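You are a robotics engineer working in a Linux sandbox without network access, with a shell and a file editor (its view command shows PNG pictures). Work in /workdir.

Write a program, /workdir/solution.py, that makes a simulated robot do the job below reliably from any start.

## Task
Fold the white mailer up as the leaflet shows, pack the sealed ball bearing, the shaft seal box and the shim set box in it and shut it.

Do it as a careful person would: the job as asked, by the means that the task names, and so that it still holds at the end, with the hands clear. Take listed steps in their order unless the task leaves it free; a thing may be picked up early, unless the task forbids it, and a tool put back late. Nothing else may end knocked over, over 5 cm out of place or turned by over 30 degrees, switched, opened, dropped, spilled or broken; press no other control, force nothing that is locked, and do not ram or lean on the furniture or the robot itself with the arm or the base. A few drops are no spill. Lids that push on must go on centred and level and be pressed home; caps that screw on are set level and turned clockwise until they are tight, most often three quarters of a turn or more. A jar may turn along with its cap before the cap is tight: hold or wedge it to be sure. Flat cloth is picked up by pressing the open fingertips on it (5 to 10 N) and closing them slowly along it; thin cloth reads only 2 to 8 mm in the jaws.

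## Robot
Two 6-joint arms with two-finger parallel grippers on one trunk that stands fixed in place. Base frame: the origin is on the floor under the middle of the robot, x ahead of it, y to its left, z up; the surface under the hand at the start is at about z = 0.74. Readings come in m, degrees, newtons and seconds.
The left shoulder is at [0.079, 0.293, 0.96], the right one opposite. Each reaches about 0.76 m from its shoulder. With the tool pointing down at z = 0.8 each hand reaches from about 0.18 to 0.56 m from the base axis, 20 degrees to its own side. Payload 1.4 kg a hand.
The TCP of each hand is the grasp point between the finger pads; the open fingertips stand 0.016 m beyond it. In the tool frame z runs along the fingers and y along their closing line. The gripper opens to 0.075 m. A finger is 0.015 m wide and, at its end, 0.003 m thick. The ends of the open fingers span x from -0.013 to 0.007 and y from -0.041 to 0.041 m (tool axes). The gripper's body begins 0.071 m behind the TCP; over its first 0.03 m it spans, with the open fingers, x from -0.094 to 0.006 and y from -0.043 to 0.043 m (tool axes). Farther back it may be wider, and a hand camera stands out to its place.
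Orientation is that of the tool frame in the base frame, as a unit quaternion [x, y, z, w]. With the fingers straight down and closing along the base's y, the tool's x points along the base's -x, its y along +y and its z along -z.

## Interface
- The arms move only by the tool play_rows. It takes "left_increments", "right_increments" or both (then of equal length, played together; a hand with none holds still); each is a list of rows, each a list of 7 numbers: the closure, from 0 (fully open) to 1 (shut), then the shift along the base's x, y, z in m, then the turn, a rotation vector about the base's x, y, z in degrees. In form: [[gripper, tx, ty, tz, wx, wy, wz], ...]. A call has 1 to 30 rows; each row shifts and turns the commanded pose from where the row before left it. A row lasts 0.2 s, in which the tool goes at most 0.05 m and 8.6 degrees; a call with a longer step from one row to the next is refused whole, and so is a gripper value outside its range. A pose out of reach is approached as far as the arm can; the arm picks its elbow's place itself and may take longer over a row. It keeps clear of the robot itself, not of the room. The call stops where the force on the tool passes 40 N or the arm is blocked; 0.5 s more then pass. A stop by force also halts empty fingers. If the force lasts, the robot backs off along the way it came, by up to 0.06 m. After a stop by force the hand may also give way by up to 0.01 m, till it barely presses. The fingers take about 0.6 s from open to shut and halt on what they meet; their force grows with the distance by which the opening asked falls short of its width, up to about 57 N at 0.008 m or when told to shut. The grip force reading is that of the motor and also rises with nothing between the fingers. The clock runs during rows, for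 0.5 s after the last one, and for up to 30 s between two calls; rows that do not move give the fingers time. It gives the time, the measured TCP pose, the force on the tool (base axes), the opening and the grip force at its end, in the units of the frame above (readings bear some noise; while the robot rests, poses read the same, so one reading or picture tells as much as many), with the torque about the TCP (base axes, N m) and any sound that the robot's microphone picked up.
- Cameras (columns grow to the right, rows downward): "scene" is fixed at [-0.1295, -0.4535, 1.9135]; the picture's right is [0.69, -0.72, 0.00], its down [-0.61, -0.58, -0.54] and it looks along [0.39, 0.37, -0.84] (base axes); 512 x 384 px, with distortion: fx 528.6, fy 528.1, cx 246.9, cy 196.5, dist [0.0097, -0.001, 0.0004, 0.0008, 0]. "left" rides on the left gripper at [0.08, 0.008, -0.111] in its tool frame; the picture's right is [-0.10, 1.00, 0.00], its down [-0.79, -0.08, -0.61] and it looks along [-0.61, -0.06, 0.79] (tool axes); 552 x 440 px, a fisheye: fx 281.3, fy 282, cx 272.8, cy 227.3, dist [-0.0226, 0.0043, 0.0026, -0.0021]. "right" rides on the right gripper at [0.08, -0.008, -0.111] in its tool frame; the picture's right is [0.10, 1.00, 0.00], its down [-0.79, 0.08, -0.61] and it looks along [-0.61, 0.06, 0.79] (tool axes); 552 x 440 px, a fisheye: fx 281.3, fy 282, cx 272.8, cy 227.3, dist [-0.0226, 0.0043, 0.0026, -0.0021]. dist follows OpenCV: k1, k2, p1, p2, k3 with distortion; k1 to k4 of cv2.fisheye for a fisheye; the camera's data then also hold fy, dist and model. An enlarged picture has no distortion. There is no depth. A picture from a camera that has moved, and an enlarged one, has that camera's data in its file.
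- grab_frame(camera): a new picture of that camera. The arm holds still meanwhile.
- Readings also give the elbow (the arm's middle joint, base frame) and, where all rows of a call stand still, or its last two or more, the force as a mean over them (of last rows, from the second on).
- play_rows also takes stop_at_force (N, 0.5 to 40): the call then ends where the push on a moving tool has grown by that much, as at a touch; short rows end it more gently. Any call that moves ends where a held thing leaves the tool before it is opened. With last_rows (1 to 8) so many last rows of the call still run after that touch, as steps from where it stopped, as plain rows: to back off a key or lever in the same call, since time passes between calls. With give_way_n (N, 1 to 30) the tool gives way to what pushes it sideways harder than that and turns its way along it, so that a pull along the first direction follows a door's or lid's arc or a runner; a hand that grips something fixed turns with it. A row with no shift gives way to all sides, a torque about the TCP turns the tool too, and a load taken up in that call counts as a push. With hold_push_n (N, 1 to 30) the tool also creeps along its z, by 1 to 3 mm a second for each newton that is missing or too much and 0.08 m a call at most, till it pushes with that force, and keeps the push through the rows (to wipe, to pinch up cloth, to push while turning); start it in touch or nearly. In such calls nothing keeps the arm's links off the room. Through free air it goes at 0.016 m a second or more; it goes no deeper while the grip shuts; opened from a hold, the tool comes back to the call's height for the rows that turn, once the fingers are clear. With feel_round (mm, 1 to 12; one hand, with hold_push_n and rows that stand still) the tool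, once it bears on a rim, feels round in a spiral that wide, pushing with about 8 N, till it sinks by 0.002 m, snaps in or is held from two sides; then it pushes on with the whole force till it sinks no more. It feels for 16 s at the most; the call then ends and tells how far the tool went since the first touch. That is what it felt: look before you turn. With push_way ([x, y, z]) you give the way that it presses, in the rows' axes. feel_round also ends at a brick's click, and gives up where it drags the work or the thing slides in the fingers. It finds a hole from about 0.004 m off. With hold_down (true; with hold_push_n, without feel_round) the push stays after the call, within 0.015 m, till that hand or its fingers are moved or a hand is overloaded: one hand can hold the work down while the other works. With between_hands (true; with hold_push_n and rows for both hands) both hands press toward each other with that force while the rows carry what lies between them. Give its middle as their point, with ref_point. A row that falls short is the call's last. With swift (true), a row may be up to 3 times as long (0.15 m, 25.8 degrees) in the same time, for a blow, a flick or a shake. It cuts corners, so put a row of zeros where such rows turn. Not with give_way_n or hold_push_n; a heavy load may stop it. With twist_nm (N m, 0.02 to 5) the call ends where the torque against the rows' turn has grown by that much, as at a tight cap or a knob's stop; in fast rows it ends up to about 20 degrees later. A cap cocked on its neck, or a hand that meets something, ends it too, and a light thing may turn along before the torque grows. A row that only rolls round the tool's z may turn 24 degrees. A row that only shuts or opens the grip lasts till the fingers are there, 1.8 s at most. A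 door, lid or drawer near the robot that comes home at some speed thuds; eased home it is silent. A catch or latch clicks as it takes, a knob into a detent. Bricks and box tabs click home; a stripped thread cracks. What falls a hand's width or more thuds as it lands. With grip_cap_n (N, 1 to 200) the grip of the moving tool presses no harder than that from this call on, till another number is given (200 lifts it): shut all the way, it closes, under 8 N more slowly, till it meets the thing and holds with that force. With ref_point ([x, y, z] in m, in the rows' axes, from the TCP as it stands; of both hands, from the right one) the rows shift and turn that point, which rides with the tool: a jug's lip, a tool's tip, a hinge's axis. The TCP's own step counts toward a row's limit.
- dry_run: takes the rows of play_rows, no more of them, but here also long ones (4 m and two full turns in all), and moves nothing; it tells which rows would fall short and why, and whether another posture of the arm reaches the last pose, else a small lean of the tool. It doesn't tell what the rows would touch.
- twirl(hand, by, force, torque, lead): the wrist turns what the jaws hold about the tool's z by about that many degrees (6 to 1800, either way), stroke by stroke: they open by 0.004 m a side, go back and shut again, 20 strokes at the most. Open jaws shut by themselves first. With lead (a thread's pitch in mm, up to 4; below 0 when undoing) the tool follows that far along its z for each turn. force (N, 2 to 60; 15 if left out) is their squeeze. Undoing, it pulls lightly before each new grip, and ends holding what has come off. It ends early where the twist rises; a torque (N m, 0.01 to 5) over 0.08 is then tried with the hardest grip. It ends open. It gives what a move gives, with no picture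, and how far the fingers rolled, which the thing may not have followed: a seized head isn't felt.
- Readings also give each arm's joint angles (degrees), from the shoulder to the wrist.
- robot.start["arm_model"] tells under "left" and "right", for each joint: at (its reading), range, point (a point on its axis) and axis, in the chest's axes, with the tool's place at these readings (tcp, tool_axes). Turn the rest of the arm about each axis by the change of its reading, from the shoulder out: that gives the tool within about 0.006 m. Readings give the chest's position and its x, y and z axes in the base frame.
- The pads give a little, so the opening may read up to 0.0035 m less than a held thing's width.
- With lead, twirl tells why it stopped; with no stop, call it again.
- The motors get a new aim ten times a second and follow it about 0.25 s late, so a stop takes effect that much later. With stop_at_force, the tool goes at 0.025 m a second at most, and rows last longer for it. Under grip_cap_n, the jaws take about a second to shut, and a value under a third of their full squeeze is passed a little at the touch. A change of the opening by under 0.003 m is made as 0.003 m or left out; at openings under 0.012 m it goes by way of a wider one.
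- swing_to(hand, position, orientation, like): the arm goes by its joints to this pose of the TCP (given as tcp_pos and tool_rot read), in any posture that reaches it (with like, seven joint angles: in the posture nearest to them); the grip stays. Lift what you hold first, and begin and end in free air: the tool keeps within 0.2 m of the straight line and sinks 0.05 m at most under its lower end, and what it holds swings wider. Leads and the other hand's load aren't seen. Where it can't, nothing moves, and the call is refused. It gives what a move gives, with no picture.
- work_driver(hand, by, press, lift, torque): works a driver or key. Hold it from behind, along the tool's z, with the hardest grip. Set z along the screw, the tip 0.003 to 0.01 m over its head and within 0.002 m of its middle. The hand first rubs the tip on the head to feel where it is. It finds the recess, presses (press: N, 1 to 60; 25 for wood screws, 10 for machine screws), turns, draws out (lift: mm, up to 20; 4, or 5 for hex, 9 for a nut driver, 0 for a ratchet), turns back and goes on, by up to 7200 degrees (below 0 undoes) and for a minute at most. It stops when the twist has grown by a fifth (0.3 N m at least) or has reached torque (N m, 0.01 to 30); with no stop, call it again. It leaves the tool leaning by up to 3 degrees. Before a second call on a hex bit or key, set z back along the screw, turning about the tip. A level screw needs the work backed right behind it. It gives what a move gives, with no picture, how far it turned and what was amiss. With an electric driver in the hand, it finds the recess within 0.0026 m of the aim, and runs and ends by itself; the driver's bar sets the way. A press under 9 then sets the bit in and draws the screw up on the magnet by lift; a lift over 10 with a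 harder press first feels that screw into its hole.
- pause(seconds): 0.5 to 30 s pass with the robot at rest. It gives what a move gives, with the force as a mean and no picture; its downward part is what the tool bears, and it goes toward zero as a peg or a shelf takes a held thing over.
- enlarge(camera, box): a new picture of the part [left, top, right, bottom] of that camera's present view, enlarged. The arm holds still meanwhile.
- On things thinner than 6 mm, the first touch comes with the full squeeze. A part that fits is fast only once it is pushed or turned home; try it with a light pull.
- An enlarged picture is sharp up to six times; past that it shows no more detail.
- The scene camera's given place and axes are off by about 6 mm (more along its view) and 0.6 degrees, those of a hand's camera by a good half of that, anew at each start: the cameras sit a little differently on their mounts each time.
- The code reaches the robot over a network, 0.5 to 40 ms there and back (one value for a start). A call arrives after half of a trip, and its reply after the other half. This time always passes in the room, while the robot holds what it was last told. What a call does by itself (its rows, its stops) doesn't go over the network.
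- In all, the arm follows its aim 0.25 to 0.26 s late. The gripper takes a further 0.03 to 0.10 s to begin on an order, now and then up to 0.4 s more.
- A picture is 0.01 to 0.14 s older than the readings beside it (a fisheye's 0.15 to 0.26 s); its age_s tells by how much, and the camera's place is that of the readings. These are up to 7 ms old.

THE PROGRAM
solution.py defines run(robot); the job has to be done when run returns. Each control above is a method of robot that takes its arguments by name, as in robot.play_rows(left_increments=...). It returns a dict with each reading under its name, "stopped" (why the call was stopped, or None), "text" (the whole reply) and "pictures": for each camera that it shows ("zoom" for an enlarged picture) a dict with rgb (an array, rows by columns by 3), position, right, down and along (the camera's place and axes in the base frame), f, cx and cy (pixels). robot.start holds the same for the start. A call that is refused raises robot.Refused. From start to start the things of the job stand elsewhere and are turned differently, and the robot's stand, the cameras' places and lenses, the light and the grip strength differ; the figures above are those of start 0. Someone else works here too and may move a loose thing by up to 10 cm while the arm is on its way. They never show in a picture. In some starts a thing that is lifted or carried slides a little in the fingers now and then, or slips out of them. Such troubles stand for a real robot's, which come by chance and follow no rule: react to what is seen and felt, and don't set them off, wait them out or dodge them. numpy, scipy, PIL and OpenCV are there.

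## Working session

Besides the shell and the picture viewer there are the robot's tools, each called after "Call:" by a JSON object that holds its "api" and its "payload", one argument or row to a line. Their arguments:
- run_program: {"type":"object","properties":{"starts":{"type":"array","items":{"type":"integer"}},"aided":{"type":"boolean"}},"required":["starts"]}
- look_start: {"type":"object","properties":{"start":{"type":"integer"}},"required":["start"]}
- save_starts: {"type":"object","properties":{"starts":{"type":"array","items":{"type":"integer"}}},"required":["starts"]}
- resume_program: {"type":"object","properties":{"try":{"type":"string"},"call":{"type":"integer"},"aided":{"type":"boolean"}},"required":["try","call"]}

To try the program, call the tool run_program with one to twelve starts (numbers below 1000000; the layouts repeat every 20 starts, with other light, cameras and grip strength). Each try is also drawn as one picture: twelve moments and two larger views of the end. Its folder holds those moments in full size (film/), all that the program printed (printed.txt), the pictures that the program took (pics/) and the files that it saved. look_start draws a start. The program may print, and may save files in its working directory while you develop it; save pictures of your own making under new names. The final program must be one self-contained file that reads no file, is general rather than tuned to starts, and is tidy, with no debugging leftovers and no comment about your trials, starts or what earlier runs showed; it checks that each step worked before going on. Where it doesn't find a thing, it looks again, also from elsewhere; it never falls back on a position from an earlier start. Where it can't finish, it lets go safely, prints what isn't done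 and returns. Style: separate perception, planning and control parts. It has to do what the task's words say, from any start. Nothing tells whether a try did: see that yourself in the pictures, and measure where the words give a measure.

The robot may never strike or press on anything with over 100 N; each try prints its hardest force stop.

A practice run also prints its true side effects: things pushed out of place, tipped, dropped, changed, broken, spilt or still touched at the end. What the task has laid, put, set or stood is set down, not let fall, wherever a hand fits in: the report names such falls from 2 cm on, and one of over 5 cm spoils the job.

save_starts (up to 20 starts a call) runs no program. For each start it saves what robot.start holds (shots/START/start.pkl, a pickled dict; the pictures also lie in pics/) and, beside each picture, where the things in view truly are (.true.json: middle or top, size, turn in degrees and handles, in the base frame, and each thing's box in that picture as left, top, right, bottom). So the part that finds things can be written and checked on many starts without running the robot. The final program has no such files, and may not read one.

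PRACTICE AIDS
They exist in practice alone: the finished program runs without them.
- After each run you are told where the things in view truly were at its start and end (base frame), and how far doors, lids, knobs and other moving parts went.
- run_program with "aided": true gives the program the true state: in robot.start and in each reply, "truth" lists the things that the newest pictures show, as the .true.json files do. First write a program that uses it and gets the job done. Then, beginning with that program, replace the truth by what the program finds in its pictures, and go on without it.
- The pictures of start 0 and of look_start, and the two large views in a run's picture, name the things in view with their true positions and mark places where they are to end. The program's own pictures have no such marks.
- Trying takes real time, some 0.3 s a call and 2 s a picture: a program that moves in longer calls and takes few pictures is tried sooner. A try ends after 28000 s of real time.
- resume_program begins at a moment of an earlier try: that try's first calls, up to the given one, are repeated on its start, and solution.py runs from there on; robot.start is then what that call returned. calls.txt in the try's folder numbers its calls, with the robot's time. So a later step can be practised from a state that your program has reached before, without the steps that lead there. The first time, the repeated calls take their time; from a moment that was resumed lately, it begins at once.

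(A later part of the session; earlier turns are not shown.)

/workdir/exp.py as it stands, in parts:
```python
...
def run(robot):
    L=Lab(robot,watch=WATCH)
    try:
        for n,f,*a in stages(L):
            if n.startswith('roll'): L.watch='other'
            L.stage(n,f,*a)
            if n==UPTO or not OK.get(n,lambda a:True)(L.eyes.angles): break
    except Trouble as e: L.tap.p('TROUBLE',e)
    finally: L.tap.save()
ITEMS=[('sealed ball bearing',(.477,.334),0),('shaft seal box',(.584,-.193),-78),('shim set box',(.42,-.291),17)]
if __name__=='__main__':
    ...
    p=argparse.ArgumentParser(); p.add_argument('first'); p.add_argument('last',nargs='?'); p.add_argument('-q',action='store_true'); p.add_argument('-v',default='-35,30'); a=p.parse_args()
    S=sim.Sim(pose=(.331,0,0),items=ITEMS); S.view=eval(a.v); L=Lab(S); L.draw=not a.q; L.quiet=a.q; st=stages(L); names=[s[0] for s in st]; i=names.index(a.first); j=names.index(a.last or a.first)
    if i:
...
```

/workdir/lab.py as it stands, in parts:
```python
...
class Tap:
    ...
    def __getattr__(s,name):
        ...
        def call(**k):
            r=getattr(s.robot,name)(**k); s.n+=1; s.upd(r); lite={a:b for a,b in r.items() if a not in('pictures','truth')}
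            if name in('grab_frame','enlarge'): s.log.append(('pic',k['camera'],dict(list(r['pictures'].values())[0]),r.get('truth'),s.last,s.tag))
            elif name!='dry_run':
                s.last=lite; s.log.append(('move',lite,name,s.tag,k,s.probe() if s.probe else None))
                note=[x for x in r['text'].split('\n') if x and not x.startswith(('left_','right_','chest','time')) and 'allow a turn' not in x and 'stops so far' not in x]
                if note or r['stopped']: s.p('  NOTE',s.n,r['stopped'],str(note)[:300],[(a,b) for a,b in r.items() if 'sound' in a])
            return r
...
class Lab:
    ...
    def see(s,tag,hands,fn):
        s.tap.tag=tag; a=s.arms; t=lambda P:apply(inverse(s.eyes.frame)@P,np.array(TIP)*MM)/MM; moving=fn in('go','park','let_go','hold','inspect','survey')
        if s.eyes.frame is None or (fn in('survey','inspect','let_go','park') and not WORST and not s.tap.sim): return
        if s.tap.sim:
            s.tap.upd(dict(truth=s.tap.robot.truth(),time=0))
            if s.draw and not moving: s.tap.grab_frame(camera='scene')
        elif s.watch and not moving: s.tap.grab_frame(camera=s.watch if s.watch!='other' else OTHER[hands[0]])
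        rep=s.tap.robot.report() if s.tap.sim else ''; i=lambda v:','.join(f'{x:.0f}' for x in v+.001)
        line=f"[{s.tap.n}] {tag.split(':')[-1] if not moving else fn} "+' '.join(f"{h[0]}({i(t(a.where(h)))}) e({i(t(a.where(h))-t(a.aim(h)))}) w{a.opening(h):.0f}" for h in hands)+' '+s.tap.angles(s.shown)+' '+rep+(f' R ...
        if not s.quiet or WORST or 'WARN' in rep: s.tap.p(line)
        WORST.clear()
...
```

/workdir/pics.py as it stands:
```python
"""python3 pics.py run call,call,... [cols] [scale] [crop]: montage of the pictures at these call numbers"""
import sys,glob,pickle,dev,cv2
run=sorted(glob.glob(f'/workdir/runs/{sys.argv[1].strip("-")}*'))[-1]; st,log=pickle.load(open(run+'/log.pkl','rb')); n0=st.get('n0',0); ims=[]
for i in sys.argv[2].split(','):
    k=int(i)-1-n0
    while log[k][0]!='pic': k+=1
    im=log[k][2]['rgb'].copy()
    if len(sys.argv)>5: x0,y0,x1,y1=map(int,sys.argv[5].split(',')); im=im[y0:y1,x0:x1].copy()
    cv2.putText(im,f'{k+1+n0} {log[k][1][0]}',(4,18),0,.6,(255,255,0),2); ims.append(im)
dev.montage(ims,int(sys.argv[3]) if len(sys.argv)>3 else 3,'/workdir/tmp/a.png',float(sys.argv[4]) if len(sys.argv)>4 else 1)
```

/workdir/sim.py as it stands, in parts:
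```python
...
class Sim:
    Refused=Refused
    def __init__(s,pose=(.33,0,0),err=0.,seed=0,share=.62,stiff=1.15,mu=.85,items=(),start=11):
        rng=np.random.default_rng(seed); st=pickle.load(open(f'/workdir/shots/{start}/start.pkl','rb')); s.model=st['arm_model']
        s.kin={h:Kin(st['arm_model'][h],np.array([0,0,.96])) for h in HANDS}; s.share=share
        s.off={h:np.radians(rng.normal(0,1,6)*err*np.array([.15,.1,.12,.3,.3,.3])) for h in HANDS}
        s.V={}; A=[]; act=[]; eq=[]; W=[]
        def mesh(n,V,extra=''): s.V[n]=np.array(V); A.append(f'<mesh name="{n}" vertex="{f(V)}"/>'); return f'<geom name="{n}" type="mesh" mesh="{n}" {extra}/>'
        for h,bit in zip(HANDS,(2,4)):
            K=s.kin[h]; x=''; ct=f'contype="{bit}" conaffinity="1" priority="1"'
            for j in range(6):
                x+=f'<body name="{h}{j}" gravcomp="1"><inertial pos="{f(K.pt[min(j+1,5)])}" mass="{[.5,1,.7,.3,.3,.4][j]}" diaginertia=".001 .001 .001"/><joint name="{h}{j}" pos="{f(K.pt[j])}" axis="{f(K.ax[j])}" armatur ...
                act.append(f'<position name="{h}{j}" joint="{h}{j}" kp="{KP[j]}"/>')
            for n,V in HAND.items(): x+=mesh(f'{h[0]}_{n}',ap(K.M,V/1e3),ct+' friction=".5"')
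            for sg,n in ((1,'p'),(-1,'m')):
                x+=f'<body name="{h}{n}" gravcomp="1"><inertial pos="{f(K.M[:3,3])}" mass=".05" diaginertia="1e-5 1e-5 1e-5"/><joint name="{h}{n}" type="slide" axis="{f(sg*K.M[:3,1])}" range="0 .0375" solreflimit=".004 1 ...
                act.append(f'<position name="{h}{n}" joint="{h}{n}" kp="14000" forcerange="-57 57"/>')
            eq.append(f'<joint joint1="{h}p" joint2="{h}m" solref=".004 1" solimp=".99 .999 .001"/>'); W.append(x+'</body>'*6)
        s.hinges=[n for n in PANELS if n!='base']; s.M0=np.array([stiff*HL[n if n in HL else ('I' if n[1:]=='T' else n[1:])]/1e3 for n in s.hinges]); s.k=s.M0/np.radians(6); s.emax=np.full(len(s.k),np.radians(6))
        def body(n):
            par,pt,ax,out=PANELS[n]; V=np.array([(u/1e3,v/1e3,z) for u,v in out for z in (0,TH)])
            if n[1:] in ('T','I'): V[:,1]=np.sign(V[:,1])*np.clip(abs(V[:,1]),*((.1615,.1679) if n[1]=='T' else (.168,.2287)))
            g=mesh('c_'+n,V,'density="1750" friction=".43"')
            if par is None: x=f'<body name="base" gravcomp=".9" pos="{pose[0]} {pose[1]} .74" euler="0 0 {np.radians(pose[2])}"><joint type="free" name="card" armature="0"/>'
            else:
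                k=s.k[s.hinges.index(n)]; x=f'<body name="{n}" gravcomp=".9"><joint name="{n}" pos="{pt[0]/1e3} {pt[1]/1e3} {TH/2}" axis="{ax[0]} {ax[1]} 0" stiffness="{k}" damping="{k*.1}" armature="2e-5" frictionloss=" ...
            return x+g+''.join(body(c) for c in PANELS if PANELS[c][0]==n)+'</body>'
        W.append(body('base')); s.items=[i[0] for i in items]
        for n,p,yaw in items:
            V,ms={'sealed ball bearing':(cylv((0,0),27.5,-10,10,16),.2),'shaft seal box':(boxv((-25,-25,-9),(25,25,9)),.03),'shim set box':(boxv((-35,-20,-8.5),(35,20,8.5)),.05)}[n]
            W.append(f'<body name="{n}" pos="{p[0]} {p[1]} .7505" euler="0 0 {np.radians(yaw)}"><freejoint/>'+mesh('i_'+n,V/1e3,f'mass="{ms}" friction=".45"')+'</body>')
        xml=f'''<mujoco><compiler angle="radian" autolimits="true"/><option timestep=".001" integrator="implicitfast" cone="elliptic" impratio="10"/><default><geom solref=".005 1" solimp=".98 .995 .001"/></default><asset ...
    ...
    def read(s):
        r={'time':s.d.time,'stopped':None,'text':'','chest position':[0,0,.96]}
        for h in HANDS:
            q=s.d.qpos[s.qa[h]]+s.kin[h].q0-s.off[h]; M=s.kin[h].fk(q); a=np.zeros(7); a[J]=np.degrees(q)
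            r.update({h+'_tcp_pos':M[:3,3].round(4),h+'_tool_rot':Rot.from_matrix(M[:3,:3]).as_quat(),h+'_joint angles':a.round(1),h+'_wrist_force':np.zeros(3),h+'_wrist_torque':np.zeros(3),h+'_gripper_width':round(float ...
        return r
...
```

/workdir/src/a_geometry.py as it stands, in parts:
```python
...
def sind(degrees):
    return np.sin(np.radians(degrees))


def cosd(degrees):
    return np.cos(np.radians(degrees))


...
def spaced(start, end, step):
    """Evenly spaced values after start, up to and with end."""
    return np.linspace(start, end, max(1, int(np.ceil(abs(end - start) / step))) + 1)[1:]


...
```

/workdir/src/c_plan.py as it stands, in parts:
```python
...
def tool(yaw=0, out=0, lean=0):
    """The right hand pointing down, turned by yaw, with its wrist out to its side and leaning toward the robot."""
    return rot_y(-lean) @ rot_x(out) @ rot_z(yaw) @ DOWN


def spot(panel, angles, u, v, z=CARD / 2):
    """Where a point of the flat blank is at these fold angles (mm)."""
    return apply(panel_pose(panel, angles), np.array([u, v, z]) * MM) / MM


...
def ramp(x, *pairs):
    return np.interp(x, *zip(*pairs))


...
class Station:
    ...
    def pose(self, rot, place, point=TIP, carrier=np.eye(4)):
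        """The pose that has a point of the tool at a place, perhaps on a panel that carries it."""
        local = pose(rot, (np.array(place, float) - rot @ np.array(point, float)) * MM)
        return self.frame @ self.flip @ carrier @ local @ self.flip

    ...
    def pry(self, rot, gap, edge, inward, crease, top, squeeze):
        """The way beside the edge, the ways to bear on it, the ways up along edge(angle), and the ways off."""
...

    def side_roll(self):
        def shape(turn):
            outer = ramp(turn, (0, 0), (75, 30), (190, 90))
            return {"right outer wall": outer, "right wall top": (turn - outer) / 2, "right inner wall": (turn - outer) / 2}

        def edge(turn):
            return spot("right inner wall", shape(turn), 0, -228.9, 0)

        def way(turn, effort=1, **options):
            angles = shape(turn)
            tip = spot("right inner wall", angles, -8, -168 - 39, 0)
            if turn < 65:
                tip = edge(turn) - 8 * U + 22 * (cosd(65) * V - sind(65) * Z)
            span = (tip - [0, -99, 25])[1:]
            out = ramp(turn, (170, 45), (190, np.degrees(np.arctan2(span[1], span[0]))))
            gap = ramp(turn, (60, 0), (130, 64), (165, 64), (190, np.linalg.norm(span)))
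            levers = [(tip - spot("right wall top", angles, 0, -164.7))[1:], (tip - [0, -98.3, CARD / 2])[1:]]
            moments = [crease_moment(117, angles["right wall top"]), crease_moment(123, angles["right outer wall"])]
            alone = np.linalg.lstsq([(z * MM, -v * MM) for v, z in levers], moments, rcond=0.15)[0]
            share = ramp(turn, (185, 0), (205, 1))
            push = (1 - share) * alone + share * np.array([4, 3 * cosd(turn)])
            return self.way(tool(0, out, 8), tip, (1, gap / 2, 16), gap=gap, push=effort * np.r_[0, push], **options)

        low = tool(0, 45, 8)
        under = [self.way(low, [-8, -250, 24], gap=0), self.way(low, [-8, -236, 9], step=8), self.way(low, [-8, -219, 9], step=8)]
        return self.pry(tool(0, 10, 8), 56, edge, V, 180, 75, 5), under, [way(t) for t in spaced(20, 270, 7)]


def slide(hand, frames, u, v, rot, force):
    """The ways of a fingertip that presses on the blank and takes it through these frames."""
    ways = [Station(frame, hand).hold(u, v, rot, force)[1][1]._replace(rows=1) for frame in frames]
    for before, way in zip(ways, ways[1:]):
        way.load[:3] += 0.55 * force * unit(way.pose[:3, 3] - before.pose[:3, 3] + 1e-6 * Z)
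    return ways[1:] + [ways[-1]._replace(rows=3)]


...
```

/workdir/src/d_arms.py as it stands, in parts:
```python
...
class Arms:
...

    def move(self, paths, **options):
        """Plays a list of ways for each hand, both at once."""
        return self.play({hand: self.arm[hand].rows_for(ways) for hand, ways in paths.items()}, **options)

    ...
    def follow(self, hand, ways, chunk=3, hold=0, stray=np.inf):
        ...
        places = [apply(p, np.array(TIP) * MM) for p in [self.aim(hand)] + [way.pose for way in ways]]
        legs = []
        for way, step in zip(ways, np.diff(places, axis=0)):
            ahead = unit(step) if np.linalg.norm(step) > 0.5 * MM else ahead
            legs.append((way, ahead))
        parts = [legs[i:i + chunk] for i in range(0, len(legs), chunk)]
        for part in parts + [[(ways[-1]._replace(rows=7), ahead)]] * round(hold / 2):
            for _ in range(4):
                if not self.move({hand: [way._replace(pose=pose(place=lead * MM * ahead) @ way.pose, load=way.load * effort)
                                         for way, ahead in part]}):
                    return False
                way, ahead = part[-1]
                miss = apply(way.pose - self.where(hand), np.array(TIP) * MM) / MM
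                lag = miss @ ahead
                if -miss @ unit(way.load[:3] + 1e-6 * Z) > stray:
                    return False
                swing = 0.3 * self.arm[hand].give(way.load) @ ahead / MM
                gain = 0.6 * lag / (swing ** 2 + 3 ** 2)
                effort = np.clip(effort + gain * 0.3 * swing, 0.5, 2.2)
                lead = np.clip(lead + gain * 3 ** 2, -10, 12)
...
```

```bash
cd /workdir; grep -E "LOOK|==|NOTE|TROUBLE|REACH" runs/036_start11/log.txt | cut -c1-220; echo; sed -n '/-- rollL/,$p' runs/036_start11/log.txt | cut -c1-170; echo; grep -E "LOOK|NOTE|TROUBLE|REACH" runs/036_start6/log.txt | cut -c1-220;  sed -n '/-- rollL/,$p' runs/036_start6/log.txt | cut -c1-170
```

```text
== survey done: call 25 t=30 box=331,-1,0,y0,t0
  LOOK[32] True m587 sp1.1 at 323,0,y0 off -9,2,y1.0  0.2s
== drag0 done: call 33 t=45 box=332,-2,1,y-1,t0
  LOOK[52] True m567 sp1.1 at 324,0,y0 off -8,2,y1.1 RLW=51/51 1.1s
== wing done: call 53 t=81 RLW=51 box=332,-2,1,y-1,t0
  LOOK[81] True m497 sp1.1 at 319,0,y-3 off -7,3,y0.8 BW=75/75 L=-56/-45 LBE=-14/-14 RBE=-13/-14 RLW=-84/40 5.1s
== back done: call 82 t=132 BW=75 LBE=-14 L=-45 RBE=-14 RLW=40 box=326,-3,0,y-4,t0
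  LOOK[89] True m508 sp1.1 at 362,1,y-1 off -9,2,y0.7 L=-56/-45 RLW=-85/40 0.2s
== drag done: call 90 t=147 BW=75 LBE=-14 L=-45 RBE=-14 RLW=40 box=370,-2,1,y-2,t0
  LOOK[99] True m474 sp1.1 at 363,-0,y-2 off -6,1,y0.4 FW=18/18 RLW=-85/40 1.3s
== nip done: call 100 t=171 BW=72 FW=18 LBE=-14 L=-57 RBE=-14 RLW=40 box=369,-2,0,y-2,t0
  LOOK[121] True m402 sp1.1 at 364,1,y-1 off -6,2,y1.0 FW=84/83 LFE=-7/-7 RFE=-7/-7 RLW=-85/40 3.1s
== front done: call 122 t=210 BW=72 FW=83 LBE=-14 LFE=-7 L=-57 RBE=-14 RFE=-7 RLW=40 box=370,-2,0,y-2,t0
[143] 143 x1.0-2 r(62,-63,49) e(6,4,4) w2 LIW=2 LOW=-5 RBE=151 box=372,-2,3,y-1,t1  REACH {'right': (0.004, [36, 65, 48, 87, 114, 99])}
[144] 143 x1.0-4 r(63,-63,50) e(7,5,4) w2 LWT=2 ROW=2 box=372,-2,3,y-1,t2  REACH {'right': (0.003, [36, 65, 48, 87, 114, 99])}
  LOOK[149] True m399 sp1.1 at 364,0,y-1 off -8,2,y0.5 L=-56/-67 RFE=83/83 RBE=83/84 RLW=-86/42 2.3s
== earsR done: call 150 t=269 BW=72 FW=84 LBE=-14 LFE=-7 L=-67 RBE=84 RFE=83 RLW=42 box=372,-2,1,y-1,t0
  LOOK[176] True m417 sp1.1 at 365,2,y-0 off -8,4,y0.7 L=-56/-64 LFE=85/84 LBE=83/83 RLW=-86/42 2.1s
== earsL done: call 177 t=328 BW=72 FW=84 LBE=83 LFE=84 L=-64 RBE=83 RFE=83 RLW=42 box=372,-2,1,y-1,t0
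  NOTE 217 stopped in row 3 (left hand): the held thing left the tool; the commanded pose is now the measured one ['stopped in row 3 (left hand): the held thing left the tool; the commanded pose is now the measured one']
  NOTE 219 stopped in row 4 (left hand): the held thing left the tool; the commanded pose is now the measured one ['stopped in row 4 (left hand): the held thing left the tool; the commanded pose is now the measured one']
  LOOK[227] True m91 sp1.6 at 354,-37,y-1 off -20,5,y-5.1 FW=85/67 BW=68/62 L=-59/-63 LBE=83/87 LOW=70/60 LWT=-64/40 LIW=96/1 RLW=-86/42 3.2s
== rollL done: call 228 t=381 BW=62 FW=67 LBE=87 LFE=87 LOW=60 LWT=40 L=-63 RBE=83 RFE=83 RLW=42 box=374,-41,1,y4,t0
TROUBLE a panel would not lift

-- rollL
[178] go r(-0,-40,18) e(-0,-0,1) w0 l(7,206,14) e(2,-1,1) w56  
[182] hold r(1,-39,7) e(1,1,2) w0 box=372,-2,0,y-1,t0 
[184] 53 l(5,199,8) e(-0,-2,1) w56  
[186] 54 x1.0+0 l(4,192,45) e(-1,-5,4) w56 LIW=11 LOW=7 LWT=12 
[188] 54 x0.9-1 l(4,176,72) e(-1,-5,0) w56 LIW=14 LOW=16 LWT=19 
[190] 54 x0.8-1 l(4,147,95) e(-1,-9,-1) w56 LOW=24 LWT=36 
[192] 54 x0.7-2 l(4,141,100) e(-1,-7,-1) w56 LOW=28 
[194] 55 l(5,194,69) e(-0,-3,2) w56 LIW=1 LOW=8 LWT=15 
[196] 152 l(-9,218,10) e(-1,-1,1) w0  
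[198] 153 x1.0+0 l(-6,199,46) e(2,-3,5) w0 LIW=3 LOW=18 LWT=20 
[200] 153 x0.8-2 l(-7,181,68) e(1,-2,5) w2 LIW=6 LOW=28 LWT=26 
[202] 153 x0.8-3 l(-9,171,70) e(-2,0,-2) w20 LIW=8 LOW=36 LWT=30 
[204] 153 x0.8-1 l(-9,154,72) e(-3,2,-4) w39 LOW=52 
[206] 153 x0.9+1 l(-8,136,66) e(-3,3,-6) w58 FW=83 LFE=86 LIW=5 LOW=71 LWT=24 
[208] 153 x0.9+1 l(-9,118,58) e(-4,5,-8) w64 LBE=89 LFE=89 LIW=3 LOW=88 LWT=21 
[210] 153 x0.9+2 l(-9,104,52) e(-4,12,-4) w64 LBE=106 LFE=143 LIW=6 LOW=95 LWT=40 
[212] 153 x0.9+6 l(-9,75,45) e(-4,1,4) w59 BW=69 FW=70 LBE=143 LIW=8 LOW=104 LWT=70 
[214] 153 x0.9+4 l(-9,69,47) e(-2,-10,13) w49 FW=68 LBE=148 LFE=148 LWT=72 
[216] 153 x0.8+11 l(-9,70,45) e(-1,-12,17) w49  
  NOTE 217 stopped in row 3 (left hand): the held thing left the tool; the commanded pose is now the measured one ['stopped in row 3 (left hand): the held thing left the 
[218] 153 x0.7+12 l(-6,69,53) e(0,0,0) w37 BW=66 FW=66 LBE=150 LFE=151 LOW=106 LWT=75 
  NOTE 219 stopped in row 4 (left hand): the held thing left the tool; the commanded pose is now the measured one ['stopped in row 4 (left hand): the held thing left the 
[220] 154 l(-3,64,65) e(0,0,0) w0 BW=62 FW=64 LBE=138 LFE=141 LIW=1 LWT=46 box=374,-16,0,y0,t0 
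[222] 156 l(1,63,137) e(4,-1,2) w30 FW=67 LBE=87 LFE=87 LOW=60 LWT=40 box=374,-41,1,y4,t0 
  LOOK[227] True m91 sp1.6 at 354,-37,y-1 off -20,5,y-5.1 FW=85/67 BW=68/62 L=-59/-63 LBE=83/87 LOW=70/60 LWT=-64/40 LIW=96/1 RLW=-86/42 3.2s
== rollL done: call 228 t=381 BW=62 FW=67 LBE=87 LFE=87 LOW=60 LWT=40 L=-63 RBE=83 RFE=83 RLW=42 box=374,-41,1,y4,t0
-- rollR
[229] go l(9,11,42) e(9,-28,24) w0 r(55,-177,68) e(50,29,55) w56 BW=65 LBE=110 LFE=106 LIW=78 LOW=96 LWT=20 box=372,-41,0,y4,t0 
[233] hold l(10,31,-1) e(10,-8,-6) w0 BW=67 LBE=87 LFE=87 LIW=47 LOW=62 LWT=14 ROW=1 box=367,3,0,y-2,t0 
[235] 53 r(43,-150,50) e(38,51,43) w56  
[237] 54 x1.0+0 r(53,-136,85) e(48,60,44) w56  
[239] 56 r(50,-160,97) e(45,36,36) w56  
[240] go r(54,-171,69) e(49,36,55) w56  
[245] 53 r(43,-155,46) e(37,46,39) w56  
[247] 54 x1.0+0 r(54,-140,84) e(48,56,44) w56  
[249] 56 r(51,-163,96) e(46,33,35) w56  
[250] go r(53,-174,67) e(48,32,54) w56  
[255] 53 r(43,-155,46) e(38,46,39) w56  
[257] 54 x1.0+0 r(54,-140,85) e(49,56,44) w56  
[259] 56 r(50,-162,96) e(45,34,35) w56  
[260] go r(54,-173,68) e(49,33,54) w56  
[265] 53 r(43,-155,46) e(37,46,39) w56  
[267] 54 x1.0+0 r(55,-141,84) e(50,55,44) w56  
[269] 56 r(51,-163,95) e(45,33,34) w56  
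[270] go r(55,-173,69) e(49,33,55) w56  
TROUBLE a panel would not lift

  LOOK[34] True m667 sp1.1 at 333,-5,y4 off -12,-0,y0.1  0.2s
  LOOK[54] True m651 sp1.1 at 334,-5,y4 off -11,1,y0.2 RLW=51/51 1.2s
[56] go l(-20,42,16) e(-1,2,-1) w0 r(167,-131,70) e(-2,-0,-3) w24 box=345,-5,1,y4,t0  REACH {'right': (0.002, [9, 75, 27, 79, 56, 5])}
  LOOK[85] True m524 sp1.1 at 333,-4,y3 off -11,2,y0.4 BW=78/78 L=-55/-52 LBE=-15/-16 RBE=-18/-19 RLW=-82/39 5.2s
  LOOK[95] True m531 sp1.1 at 368,-2,y1 off -12,-0,y-0.3 BW=75/78 L=-56/-52 RLW=-82/39 0.2s
  LOOK[108] True m521 sp1.1 at 369,-3,y0 off -9,-1,y-0.7 FW=18/19 RLW=-82/39 1.2s
  LOOK[127] True m431 sp1.1 at 370,-3,y2 off -9,-1,y-0.5 FW=86/85 LFE=-12/-12 RFE=-11/-12 RLW=-84/39 3.4s
  LOOK[158] True m430 sp1.1 at 369,-4,y2 off -11,-1,y-0.4 BW=70/74 L=-64/-68 RFE=84/84 RBE=84/83 RLW=-84/43 2.0s
[180] 143 x1.0-1 l(65,63,46) e(7,-4,0) w2 BW=72 LBE=150 RIW=3 ROW=-6 RWT=2 box=381,-3,3,y2,t1  REACH {'left': (0.005, [36, 63, 50, 83, 111, 104])}
[181] 143 x1.0-4 l(63,63,48) e(7,-6,1) w2 box=380,-3,3,y2,t2  REACH {'left': (0.004, [36, 63, 51, 83, 111, 105])}
  LOOK[186] True m443 sp1.1 at 367,-1,y2 off -11,1,y0.5 LFE=84/83 LBE=84/83 RLW=-84/43 2.2s
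  NOTE 225 stopped in row 3 (left hand): the held thing left the tool; the commanded pose is now the measured one ['stopped in row 3 (left hand): the held thing left the tool; the commanded pose is now the measured one']
  LOOK[235] True m389 sp1.1 at 372,-23,y4 off -10,0,y0.2 LBE=84/87 LOW=62/60 LWT=0/40 LIW=44/2 RLW=-84/43 3.3s
-- rollL
[188] go r(-3,-38,18) e(-3,2,0) w0 l(2,206,12) e(-4,-1,-2) w56  
[190] hold r(-2,-37,6) e(-2,3,0) w0 box=378,-2,0,y2,t0 
[192] 53 l(3,199,7) e(-2,-3,0) w56  
[194] 54 x1.0+0 l(2,192,42) e(-3,-4,2) w57 LIW=10 LOW=7 LWT=10 
[196] 54 x0.9-0 l(2,173,71) e(-3,-7,-1) w56 LIW=15 LOW=13 LWT=24 
[198] 54 x0.9-1 l(3,147,92) e(-2,-10,-4) w56 LOW=21 LWT=41 
[200] 54 x0.8-1 l(3,139,97) e(-2,-8,-5) w56 LIW=13 LOW=24 LWT=44 
[202] 55 l(1,195,66) e(-4,-2,-1) w56 LIW=1 LOW=6 LWT=18 
[204] 152 l(-12,218,8) e(-4,-1,-1) w0  
[206] 153 x1.0+0 l(-7,201,43) e(1,-2,2) w0 LIW=4 LOW=13 LWT=25 
[208] 153 x0.9-1 l(-7,181,66) e(1,-2,2) w2 LIW=7 LOW=23 LWT=33 
[210] 153 x0.9-2 l(-9,169,68) e(-2,-1,-5) w21 LIW=11 LOW=28 LWT=43 
[212] 153 x0.9+0 l(-12,152,68) e(-6,1,-8) w40 LIW=7 LOW=50 LWT=35 
[214] 153 x0.9+1 l(-11,136,65) e(-6,3,-7) w59 FW=84 LFE=86 LIW=5 LOW=69 LWT=30 
[216] 153 x0.9+1 l(-12,117,59) e(-7,5,-7) w64 LBE=88 LFE=89 LOW=86 LWT=28 
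[218] 153 x0.9+2 l(-12,101,52) e(-8,9,-4) w64 LBE=104 LFE=126 LIW=7 LOW=93 LWT=48 
[220] 153 x1.0+4 l(-11,77,45) e(-6,2,2) w60 FW=72 LBE=143 LFE=147 LOW=103 LWT=69 
[222] 153 x1.0+3 l(-9,69,47) e(-2,-11,12) w49 FW=69 LBE=148 LIW=10 LWT=73 
[224] 153 x0.9+10 l(-9,69,45) e(-1,-12,16) w49 LFE=149 LOW=105 
  NOTE 225 stopped in row 3 (left hand): the held thing left the tool; the commanded pose is now the measured one ['stopped in row 3 (left hand): the held thing left the 
[226] 153 x0.8+12 l(-9,69,52) e(0,0,0) w35 BW=68 LBE=150 LFE=151 LIW=8 LWT=75 
[228] 154 l(-6,65,64) e(3,-4,11) w0 BW=64 FW=65 LBE=142 LFE=144 LIW=1 LOW=107 LWT=46 box=380,-13,0,y3,t0 
[230] 156 l(-2,65,126) e(8,-4,4) w30 BW=62 FW=68 LBE=87 LFE=87 LOW=68 LWT=42 box=382,-22,0,y4,t0 
  LOOK[235] True m389 sp1.1 at 372,-23,y4 off -10,0,y0.2 LBE=84/87 LOW=62/60 LWT=0/40 LIW=44/2 RLW=-84/43 3.3s
== rollL done: call 236 t=388 BW=62 FW=68 LBE=87 LFE=87 LIW=2 LOW=60 LWT=40 L=-64 RBE=83 RFE=83 RLW=43 box=382,-22,1,y4,t0
```

```bash
cd /workdir && python3 pics.py 036_start11 197,199,201,203,205,207,209,211,215 3 0.85
```

```text
(no output)
```

View /workdir/tmp/a.png

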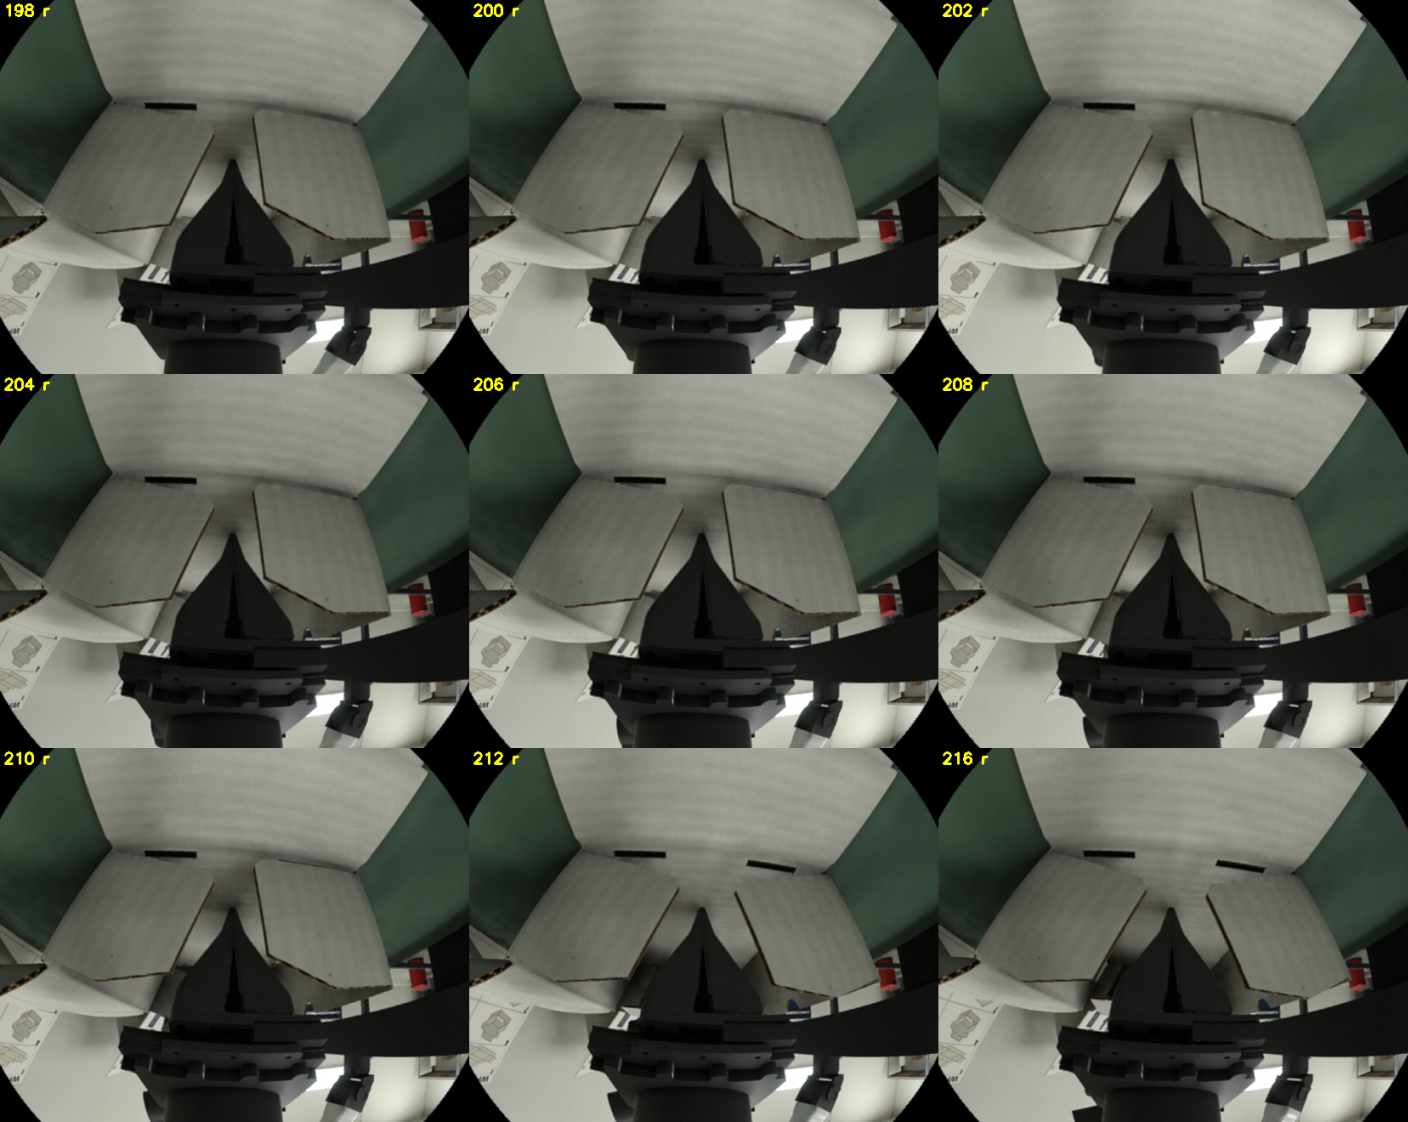

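```bash
cd /workdir && sed -i 's/share=.62,stiff=1.15,mu=.85/share=.62,stiff=1.15,mu=.7/' sim.py && sed -i 's/S=sim.Sim(pose=(.331,0,0),items=ITEMS)/S=sim.Sim(pose=(.325,0,0),items=ITEMS)/; s/(.42,-.291),17)/(.5,-.31),17)/' exp.py && python3 - <<'EOF'
p='/workdir/src/c_plan.py'; s=open(p).read()
a=s.index('    def side_roll'); b=s.index('def slide(')
s=s[:a]+'''    def side_roll(self):
        def bent(outer, turn):
            top = (turn - outer) * ramp(turn, (190, 0.8), (270, 0.5))
            return {"right outer wall": outer, "right wall top": top, "right inner wall": turn - outer - top}

        def edge(turn):
            return spot("right inner wall", bent(0.35 * turn, turn), 0, -228.9, 0)

        def way(turn, effort=1, **options):
            angles = bent(ramp(turn, (25, 8), (115, 88), (150, 90)), turn)
            tip = spot("right inner wall", angles, -8, -168 - ramp(turn, (65, 40), (100, 46), (180, 46), (250, 41)), 0)
            if turn < 65:
                tip = spot("right inner wall", angles, -8, -228.9, 0) + 21 * (cosd(65) * V - sind(65) * Z)
            span = (tip - [0, -99.6, 22])[1:]
            out = ramp(turn, (150, 45), (185, np.degrees(np.arctan2(span[1], span[0]))))
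            gap = ramp(turn, (70, 0), (135, 74), (175, 74), (195, min(74, np.linalg.norm(span))))
            across = np.array([0, sind(turn), cosd(turn)])
            push = ramp(turn, (25, 1), (115, 1.3), (135, 3)) * across + ramp(turn, (190, 0), (215, 3)) * V
            return self.way(tool(0, out, 8), tip, (1, gap / 2, 16), gap=gap, push=effort * push, **options)

        low = tool(0, 45, 8)
        under = [self.way(low, [-8, -250, 24], gap=0), self.way(low, [-8, -236, 9], step=8), self.way(low, [-8, -219, 9], step=8)]
        return self.pry(tool(0, 10, 8), 56, edge, V, 180, 75, 5), under, [way(t) for t in spaced(20, 270, 7)]


'''+s[b:]
open(p,'w').write(s)
EOF
time python3 exp.py wing earsL -q | grep -E "==|WARN" | cut -c1-200; python3 exp.py rollL -v 0,15 | cut -c1-200
```

```text
== wing done: call 19 t=35 RLW=53 box=325,-0,0,y0,t0
== back done: call 47 t=80 BW=81 LBE=-4 L=-62 RBE=-4 RLW=47 box=320,-1,0,y-3,t0
== drag done: call 53 t=94 BW=82 LBE=-4 L=-64 RBE=-4 RLW=48 box=373,-0,0,y0,t0
[63] inspect l(-26,134,167) e(-1,-1,-3) w75 r(-25,-135,170) e(0,-0,-0) w75   WARN {'arms 25'}
== nip done: call 63 t=118 BW=82 FW=14 LBE=-4 L=-65 RBE=-3 RLW=48 box=375,-0,0,y0,t0
[64] go l(18,45,16) e(-2,0,-2) w-0 r(-104,-65,10) e(-1,-1,-1) w56   WARN {'arms 23'}
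[82] inspect l(-25,135,169) e(-0,0,-1) w75 r(-25,-136,169) e(-0,-1,-1) w75   WARN {'arms 30'}
== front done: call 82 t=151 BW=83 FW=87 LBE=-4 LFE=-3 L=-65 RBE=-3 RFE=-3 RLW=48 box=375,-0,0,y0,t0
== earsR done: call 110 t=208 BW=83 FW=84 L=-63 RBE=86 RFE=83 RLW=49 box=367,-1,0,y-1,t0
== earsL done: call 135 t=261 BW=83 FW=83 LBE=87 LFE=86 L=-67 RBE=84 RFE=83 RLW=50 ROW=-2 box=367,-1,1,y-1,t0
-- rollL
[136] go r(-2,-41,15) e(-1,-1,-2) w-0 l(4,208,13) e(-1,1,-1) w56  
[140] hold r(-2,-41,6) e(-2,-2,-0) w-0 ROW=0 box=367,-1,0,y-1,t0 b|rm:15 b|rp:6
[142] 53 l(3,201,6) e(-2,-0,-0) w56  b|rp:6 b|rm:14 lp|tb:12 lI|lp:5
[144] 54 x1.0+0 l(3,197,41) e(-2,0,1) w56 LIW=2 LOW=13 LWT=3 lI|lp:7 b|rp:7 b|rm:15
[146] 54 x1.0-0 l(3,184,70) e(-2,3,0) w56 LOW=28 lI|lp:6 b|rp:7 b|rm:15
[148] 54 x1.0+0 l(2,154,95) e(-4,-2,1) w56 LOW=47 lI|lp:7 b|rp:7 b|rm:15
[150] 54 x1.0-0 l(4,142,100) e(-1,-6,0) w56 LOW=54 lI|lp:3 b|rp:7 b|rm:15
[152] 55 l(5,194,66) e(0,-4,1) w56 LOW=25 lI|lp:2 b|rp:7 b|rm:15
[154] 152 l(-9,219,8) e(-1,-0,-1) w-0 LOW=18 L=-65 b|rp:7 b|rm:15 lI|lm:1
[156] 153 x1.0+0 l(-8,197,51) e(0,-3,2) w-0 LOW=34 b|rp:7 b|rm:15 lI|lm:1
[158] 153 x0.9-2 l(-9,172,80) e(-1,-1,-1) w-0 LOW=51 lI|lm:1 b|rp:7 b|rm:15
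[160] 153 x1.0-1 l(-9,146,96) e(-1,1,-3) w14 LOW=68 b|rp:7 b|rm:15 lI|lm:1
[162] 153 x1.0+1 l(-8,116,98) e(-2,2,-3) w38 LBE=89 LFE=89 LOW=88 lI|lm:1 b|rp:7 b|rm:15
[164] 153 x1.0+1 l(-7,94,85) e(-2,1,-1) w62 LBE=93 LFE=93 LIW=8 LOW=91 LWT=26 lI|lm:4 b|rp:7 b|rm:15 lFE|lO:2 lBE|lO:2
[166] 153 x1.0+0 l(-7,83,68) e(-3,-0,-2) w74 LWT=48 lI|lm:3 b|rp:7 b|rm:15 lFE|lO:1 lBE|lO:1
[168] 153 x1.0-1 l(-7,75,52) e(-3,1,-3) w74 LBE=91 LFE=91 LWT=68 box=367,-0,0,y-1,t0 lI|lm:3 b|rp:7 b|rm:15 lFE|lO:1 lBE|lO:1
[170] 153 x0.9-1 l(-8,76,42) e(-3,2,-1) w70 LIW=12 LWT=83 lI|lm:4 b|rp:7 b|rm:15 lFE|lT:13 lBE|lO:1 lBE|lT:17
[172] 153 x0.9-1 l(-7,77,36) e(-1,1,0) w53 LIW=26 LWT=89 lI|lm:3 b|rp:7 b|rm:15 lFE|lT:8 lBE|lT:9 lO|lp:1
[174] 153 x1.0-1 l(-7,82,30) e(1,2,2) w39 LBE=89 LFE=89 LIW=44 LOW=89 LWT=92 lO|lp:3 lI|lm:3 b|rp:7 b|rm:15 lFE|lT:4 lBE|lT:4
[176] 153 x1.0-0 l(-6,89,27) e(2,1,2) w24 LIW=64 LWT=94 lO|lp:3 lI|lm:3 b|rp:7 b|rm:15 lFE|lT:2 lBE|lT:2 lFE|lI:1 lBE|lI:1
[178] 153 x1.0-0 l(-6,94,25) e(1,-1,2) w14 FW=85 LIW=79 lO|lp:27 lI|lm:30 b|rp:7 b|rm:15 lFE|lT:2 lFE|lI:11 lBE|lT:4 lBE|lI:11 lFE|lO:2 lBE|lO:2
[180] 154 l(-6,97,25) e(2,2,3) w13 BW=85 LWT=96 box=366,2,0,y-2,t0 lO|lp:54 lI|lm:61 b|rp:9 b|rm:17 lFE|lO:5 lFE|lT:7 lFE|lI:22 lBE|lO:5 lBE|lT:9 lBE|lI:23
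[182] 156 l(-6,96,94) e(2,1,2) w30 LBE=87 LFE=87 LIW=42 LOW=49 LWT=53 lO|lp:54 lI|lm:61 b|rp:7 b|rm:17 lFE|lO:3 lFE|lT:7 lFE|lI:21 lBE|lO:3 lBE|lT:8 lBE|lI:22
[183] let_go r(-3,-37,21) e(-3,3,0) w-0  b|rp:5 b|rm:15
[184] inspect l(-24,137,169) e(1,2,-1) w75 r(-26,-135,171) e(-1,-0,1) w75  
== rollL done: call 184 t=307 BW=84 FW=85 LBE=87 LFE=87 LIW=42 LOW=49 LWT=53 L=-64 RBE=84 RFE=83 RLW=50 box=366,2,0,y-2,t0
real	0m46.809s
user	0m45.490s
sys	0m0.213s
```

```bash
cd /workdir && python3 - <<'EOF'
p='src/d_arms.py'; s=open(p).read()
s=s.replace('''                if not self.move({hand: [way._replace(pose=pose(place=lead * MM * ahead) @ way.pose, load=way.load * effort)
                                         for way, ahead in part]}):
                    return False
''','''                aims = [way._replace(pose=pose(place=lead * MM * ahead) @ way.pose, load=way.load * effort) for way, ahead in part]
                if not self.move({hand: aims}) and not self.slipped():
                    return False
''')
s=s.replace('''    def move(self, paths''','''    def slipped(self):
        return "left the tool" in (self.reply["stopped"] or "")

    def move(self, paths''')
open(p,'w').write(s)
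p='exp.py'; s=open(p).read()
s=s.replace("L.watch='other'","L.watch='own'")
open(p,'w').write(s)
p='lab.py'; s=open(p).read()
s=s.replace("camera=s.watch if s.watch!='other' else OTHER[hands[0]]","camera={'other':OTHER[hands[0]],'own':hands[0]}.get(s.watch,s.watch)")
s=s.replace("""s.p('  NOTE',s.n,r['stopped'],str(note)[:300],[(a,b) for a,b in r.items() if 'sound' in a])""","""s.p('  NOTE',s.n,str(note)[:200],[(a,b) for a,b in r.items() if not a.startswith(('left_','right_','chest','time','text','stopped','pictures','truth'))])""")
open(p,'w').write(s)
EOF
```

```text
(no output)
```

Call:
{"api": "resume_program", "payload": {
  "try": "036_start11",
  "call": 177,
  "aided": true
}}

```text
start 11: the program ran to its end; ended at 328 s after 0 calls; force stops 0; side effects: none; picture: runs/037_start11/film.png
truly, at the start (base frame, m): white mailer middle [0.331, -0.001, 0.741], turned -90.0 degrees; sealed ball bearing middle [0.477, 0.334, 0.75], turned -121.0 degrees; white mailer inside top [0.335, -0.001, 0.743], turned -90.0 degrees; shaft seal box middle [0.584, -0.193, 0.749], turned -78.0 degrees; shim set box middle [0.42, -0.291, 0.748], turned 17.0 degrees; white mailer right outer wall middle [0.331, -0.131, 0.741], turned to 0.0 degrees (shut 90.0, open 0.0); white mailer right wall top middle [0.331, -0.166, 0.741], turned to 0.0 degrees (shut 90.0, open 0.0); white mailer right front ear middle [0.239, -0.123, 0.741], turned to -0.0 degrees (shut 90.0, open 0.0); white mailer right inner wall middle [0.331, -0.2, 0.741], turned to 0.0 degrees (shut 90.0, open 0.0); white mailer right back ear middle [0.423, -0.123, 0.741], turned to 0.0 degrees (shut 90.0, open 0.0); white mailer left front ear middle [0.24, 0.122, 0.741],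 turned to -0.0 degrees (shut 90.0, open 0.0); white mailer front wall middle [0.238, -0.001, 0.741], turned to 0.0 degrees (shut 90.0, open 0.0); white mailer left outer wall middle [0.331, 0.129, 0.741], turned to 0.0 degrees (shut 90.0, open 0.0); white mailer left wall top middle [0.331, 0.164, 0.741], turned to 0.0 degrees (shut 90.0, open 0.0); white mailer back wall middle [0.424, -0.001, 0.741], turned to -0.0 degrees (shut 90.0, open 0.0); white mailer left inner wall middle [0.332, 0.198, 0.741], turned to 0.0 degrees (shut 90.0, open 0.0)
truly, at the end (base frame, m): white mailer middle [0.372, -0.002, 0.742], turned -91.0 degrees; sealed ball bearing middle [0.477, 0.334, 0.75], turned -121.0 degrees; white mailer inside top [0.376, -0.002, 0.743], turned -91.0 degrees; shim set box middle [0.42, -0.291, 0.748], turned 17.0 degrees; white mailer left front ear middle [0.336, 0.096, 0.774], turned to 84.4 degrees (shut 90.0, open 0.0); white mailer right front ear middle [0.333, -0.1, 0.775], turned to 83.3 degrees (shut 90.0, open 0.0); white mailer left back ear middle [0.419, 0.095, 0.779], turned to 83.0 degrees (shut 90.0, open 0.0); white mailer right back ear middle [0.415, -0.101, 0.779], turned to 83.4 degrees (shut 90.0, open 0.0); white mailer left outer wall middle [0.375, 0.128, 0.742], turned to 0.8 degrees (shut 90.0, open 0.0); white mailer right outer wall middle [0.37, -0.132, 0.742], turned to -0.0 degrees (shut 90.0, open 0.0); white mailer left wall top middle [0.375, 0.163, 0.742], turned to 0.1 degrees (shut 90.0, open 0.0); white mailer right wall top middle [0.369, -0.167, 0.742], turned to 0.2 degrees (shut 90.0, open 0.0); white mailer right inner wall middle [0.369, -0.201, 0.742], turned to 0.3 degrees (shut 90.0, open 0.0);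 white mailer left inner wall middle [0.376, 0.197, 0.743], turned to 0.1 degrees (shut 90.0, open 0.0); white mailer right lid wing middle [0.509, -0.109, 0.826], turned to 42.4 degrees (shut 90.0, open 0.0); white mailer left lid wing middle [0.515, 0.106, 0.81], turned to 0.0 degrees (shut 90.0, open 0.0)
truly, parts that move: white mailer right outer wall turns from 90 (shut) to 0 (open) degrees: 0 at the start, -2.7 to 1.5 on the way, -0 at the end; white mailer right wall top turns from 90 (shut) to 0 (open) degrees: 0 at the start, -0.2 to 0.7 on the way, 0.2 at the end; white mailer right front ear turns from 90 (shut) to 0 (open) degrees: -0 at the start, -22.7 to 152.1 on the way, 83.3 at the end; white mailer right inner wall turns from 90 (shut) to 0 (open) degrees: 0 at the start, 0 to 1.3 on the way, 0.3 at the end; white mailer right back ear turns from 90 (shut) to 0 (open) degrees: 0 at the start, -30.5 to 152.1 on the way, 83.4 at the end; white mailer left front ear turns from 90 (shut) to 0 (open) degrees: -0 at the start, -22.7 to 153 on the way, 84.4 at the end; white mailer front wall turns from 90 (shut) to 0 (open) degrees: 0 at the start, 0 to 144.9 on the way, 83.9 at the end; white mailer left outer wall turns from 90 (shut) to 0 (open) degrees: 0 at the start, -6.1 to 0.8 on the way, 0.8 at the end
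```

```bash
cd /workdir && sed -i 's/            if n==UPTO or not OK.get(n,lambda a:True)(L.eyes.angles): break/            if n==UPTO or (n==L.done[-1] and not OK.get(n,lambda a:True)({k:t.get("now") for k,t in L.tap.truth.items()})): break/' exp.py && grep -n UPTO exp.py | cut -c1-120
```

```text
6:UPTO='rollR'; WATCH=None
16:            if n==UPTO or (n==L.done[-1] and not OK.get(n,lambda a:True)({k:t.get("now") for k,t in L.tap.truth.items
```

Call:
{"api": "resume_program", "payload": {
  "try": "036_start11",
  "call": 177,
  "aided": true
}}

```text
start 11: the program ran to its end; ended at 387 s after 64 calls; force stops 0; side effects: none; picture: runs/038_start11/film.png
truly, at the start (base frame, m): white mailer middle [0.331, -0.001, 0.741], turned -90.0 degrees; sealed ball bearing middle [0.477, 0.334, 0.75], turned -121.0 degrees; white mailer inside top [0.335, -0.001, 0.743], turned -90.0 degrees; shaft seal box middle [0.584, -0.193, 0.749], turned -78.0 degrees; shim set box middle [0.42, -0.291, 0.748], turned 17.0 degrees; white mailer right outer wall middle [0.331, -0.131, 0.741], turned to 0.0 degrees (shut 90.0, open 0.0); white mailer right wall top middle [0.331, -0.166, 0.741], turned to 0.0 degrees (shut 90.0, open 0.0); white mailer right front ear middle [0.239, -0.123, 0.741], turned to -0.0 degrees (shut 90.0, open 0.0); white mailer right inner wall middle [0.331, -0.2, 0.741], turned to 0.0 degrees (shut 90.0, open 0.0); white mailer right back ear middle [0.423, -0.123, 0.741], turned to 0.0 degrees (shut 90.0, open 0.0); white mailer left front ear middle [0.24, 0.122, 0.741], turned to -0.0 degrees (shut 90.0, open 0.0); white mailer front wall middle [0.238, -0.001, 0.741], turned to 0.0 degrees (shut 90.0, open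 0.0); white mailer left outer wall middle [0.331, 0.129, 0.741], turned to 0.0 degrees (shut 90.0, open 0.0); white mailer left wall top middle [0.331, 0.164, 0.741], turned to 0.0 degrees (shut 90.0, open 0.0); white mailer back wall middle [0.424, -0.001, 0.741], turned to -0.0 degrees (shut 90.0, open 0.0); white mailer left inner wall middle [0.332, 0.198, 0.741], turned to 0.0 degrees (shut 90.0, open 0.0)
truly, at the end (base frame, m): white mailer middle [0.372, -0.002, 0.741], turned -91.0 degrees; sealed ball bearing middle [0.477, 0.334, 0.75], turned -121.0 degrees; white mailer inside top [0.376, -0.002, 0.743], turned -91.0 degrees; shim set box middle [0.42, -0.291, 0.748], turned 17.0 degrees; white mailer left inner wall middle [0.374, 0.112, 0.814], turned to 68.1 degrees (shut 90.0, open 0.0); white mailer left wall top middle [0.375, 0.137, 0.794], turned to 27.0 degrees (shut 90.0, open 0.0); white mailer right front ear middle [0.332, -0.099, 0.775], turned to 83.3 degrees (shut 90.0, open 0.0); white mailer left front ear middle [0.336, 0.096, 0.775], turned to 84.4 degrees (shut 90.0, open 0.0); white mailer left outer wall middle [0.375, 0.116, 0.766], turned to 50.6 degrees (shut 90.0, open 0.0); white mailer right back ear middle [0.412, -0.101, 0.777], turned to 83.4 degrees (shut 90.0, open 0.0); white mailer left back ear middle [0.416, 0.096, 0.777], turned to 83.0 degrees (shut 90.0, open 0.0); white mailer right outer wall middle [0.37, -0.132, 0.742], turned to 0.0 degrees (shut 90.0, open 0.0); white mailer right lid wing middle [0.501, -0.109, 0.833], turned to 42.4 degrees (shut 90.0, open 0.0); white mailer right wall top middle [0.369, -0.167, 0.742], turned to 0.2 degrees (shut 90.0, open 0.0); white mailer left lid wing middle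 [0.509, 0.106, 0.817], turned to 0.0 degrees (shut 90.0, open 0.0); white mailer right inner wall middle [0.369, -0.201, 0.742], turned to 0.3 degrees (shut 90.0, open 0.0)
truly, parts that move: white mailer right outer wall turns from 90 (shut) to 0 (open) degrees: 0 at the start, 0 to 0 on the way, 0 at the end; white mailer right wall top turns from 90 (shut) to 0 (open) degrees: 0 at the start, 0 to 0.2 on the way, 0.2 at the end; white mailer right front ear turns from 90 (shut) to 0 (open) degrees: -0 at the start, -0 to 83.3 on the way, 83.3 at the end; white mailer right inner wall turns from 90 (shut) to 0 (open) degrees: 0 at the start, 0 to 0.3 on the way, 0.3 at the end; white mailer right back ear turns from 90 (shut) to 0 (open) degrees: 0 at the start, 0 to 83.4 on the way, 83.4 at the end; white mailer left front ear turns from 90 (shut) to 0 (open) degrees: -0 at the start, -0 to 98.6 on the way, 84.4 at the end; white mailer front wall turns from 90 (shut) to 0 (open) degrees: 0 at the start, 0 to 83.8 on the way, 82.7 at the end; white mailer left outer wall turns from 90 (shut) to 0 (open) degrees: 0 at the start, 0 to 91.3 on the way, 50.6 at the end
```

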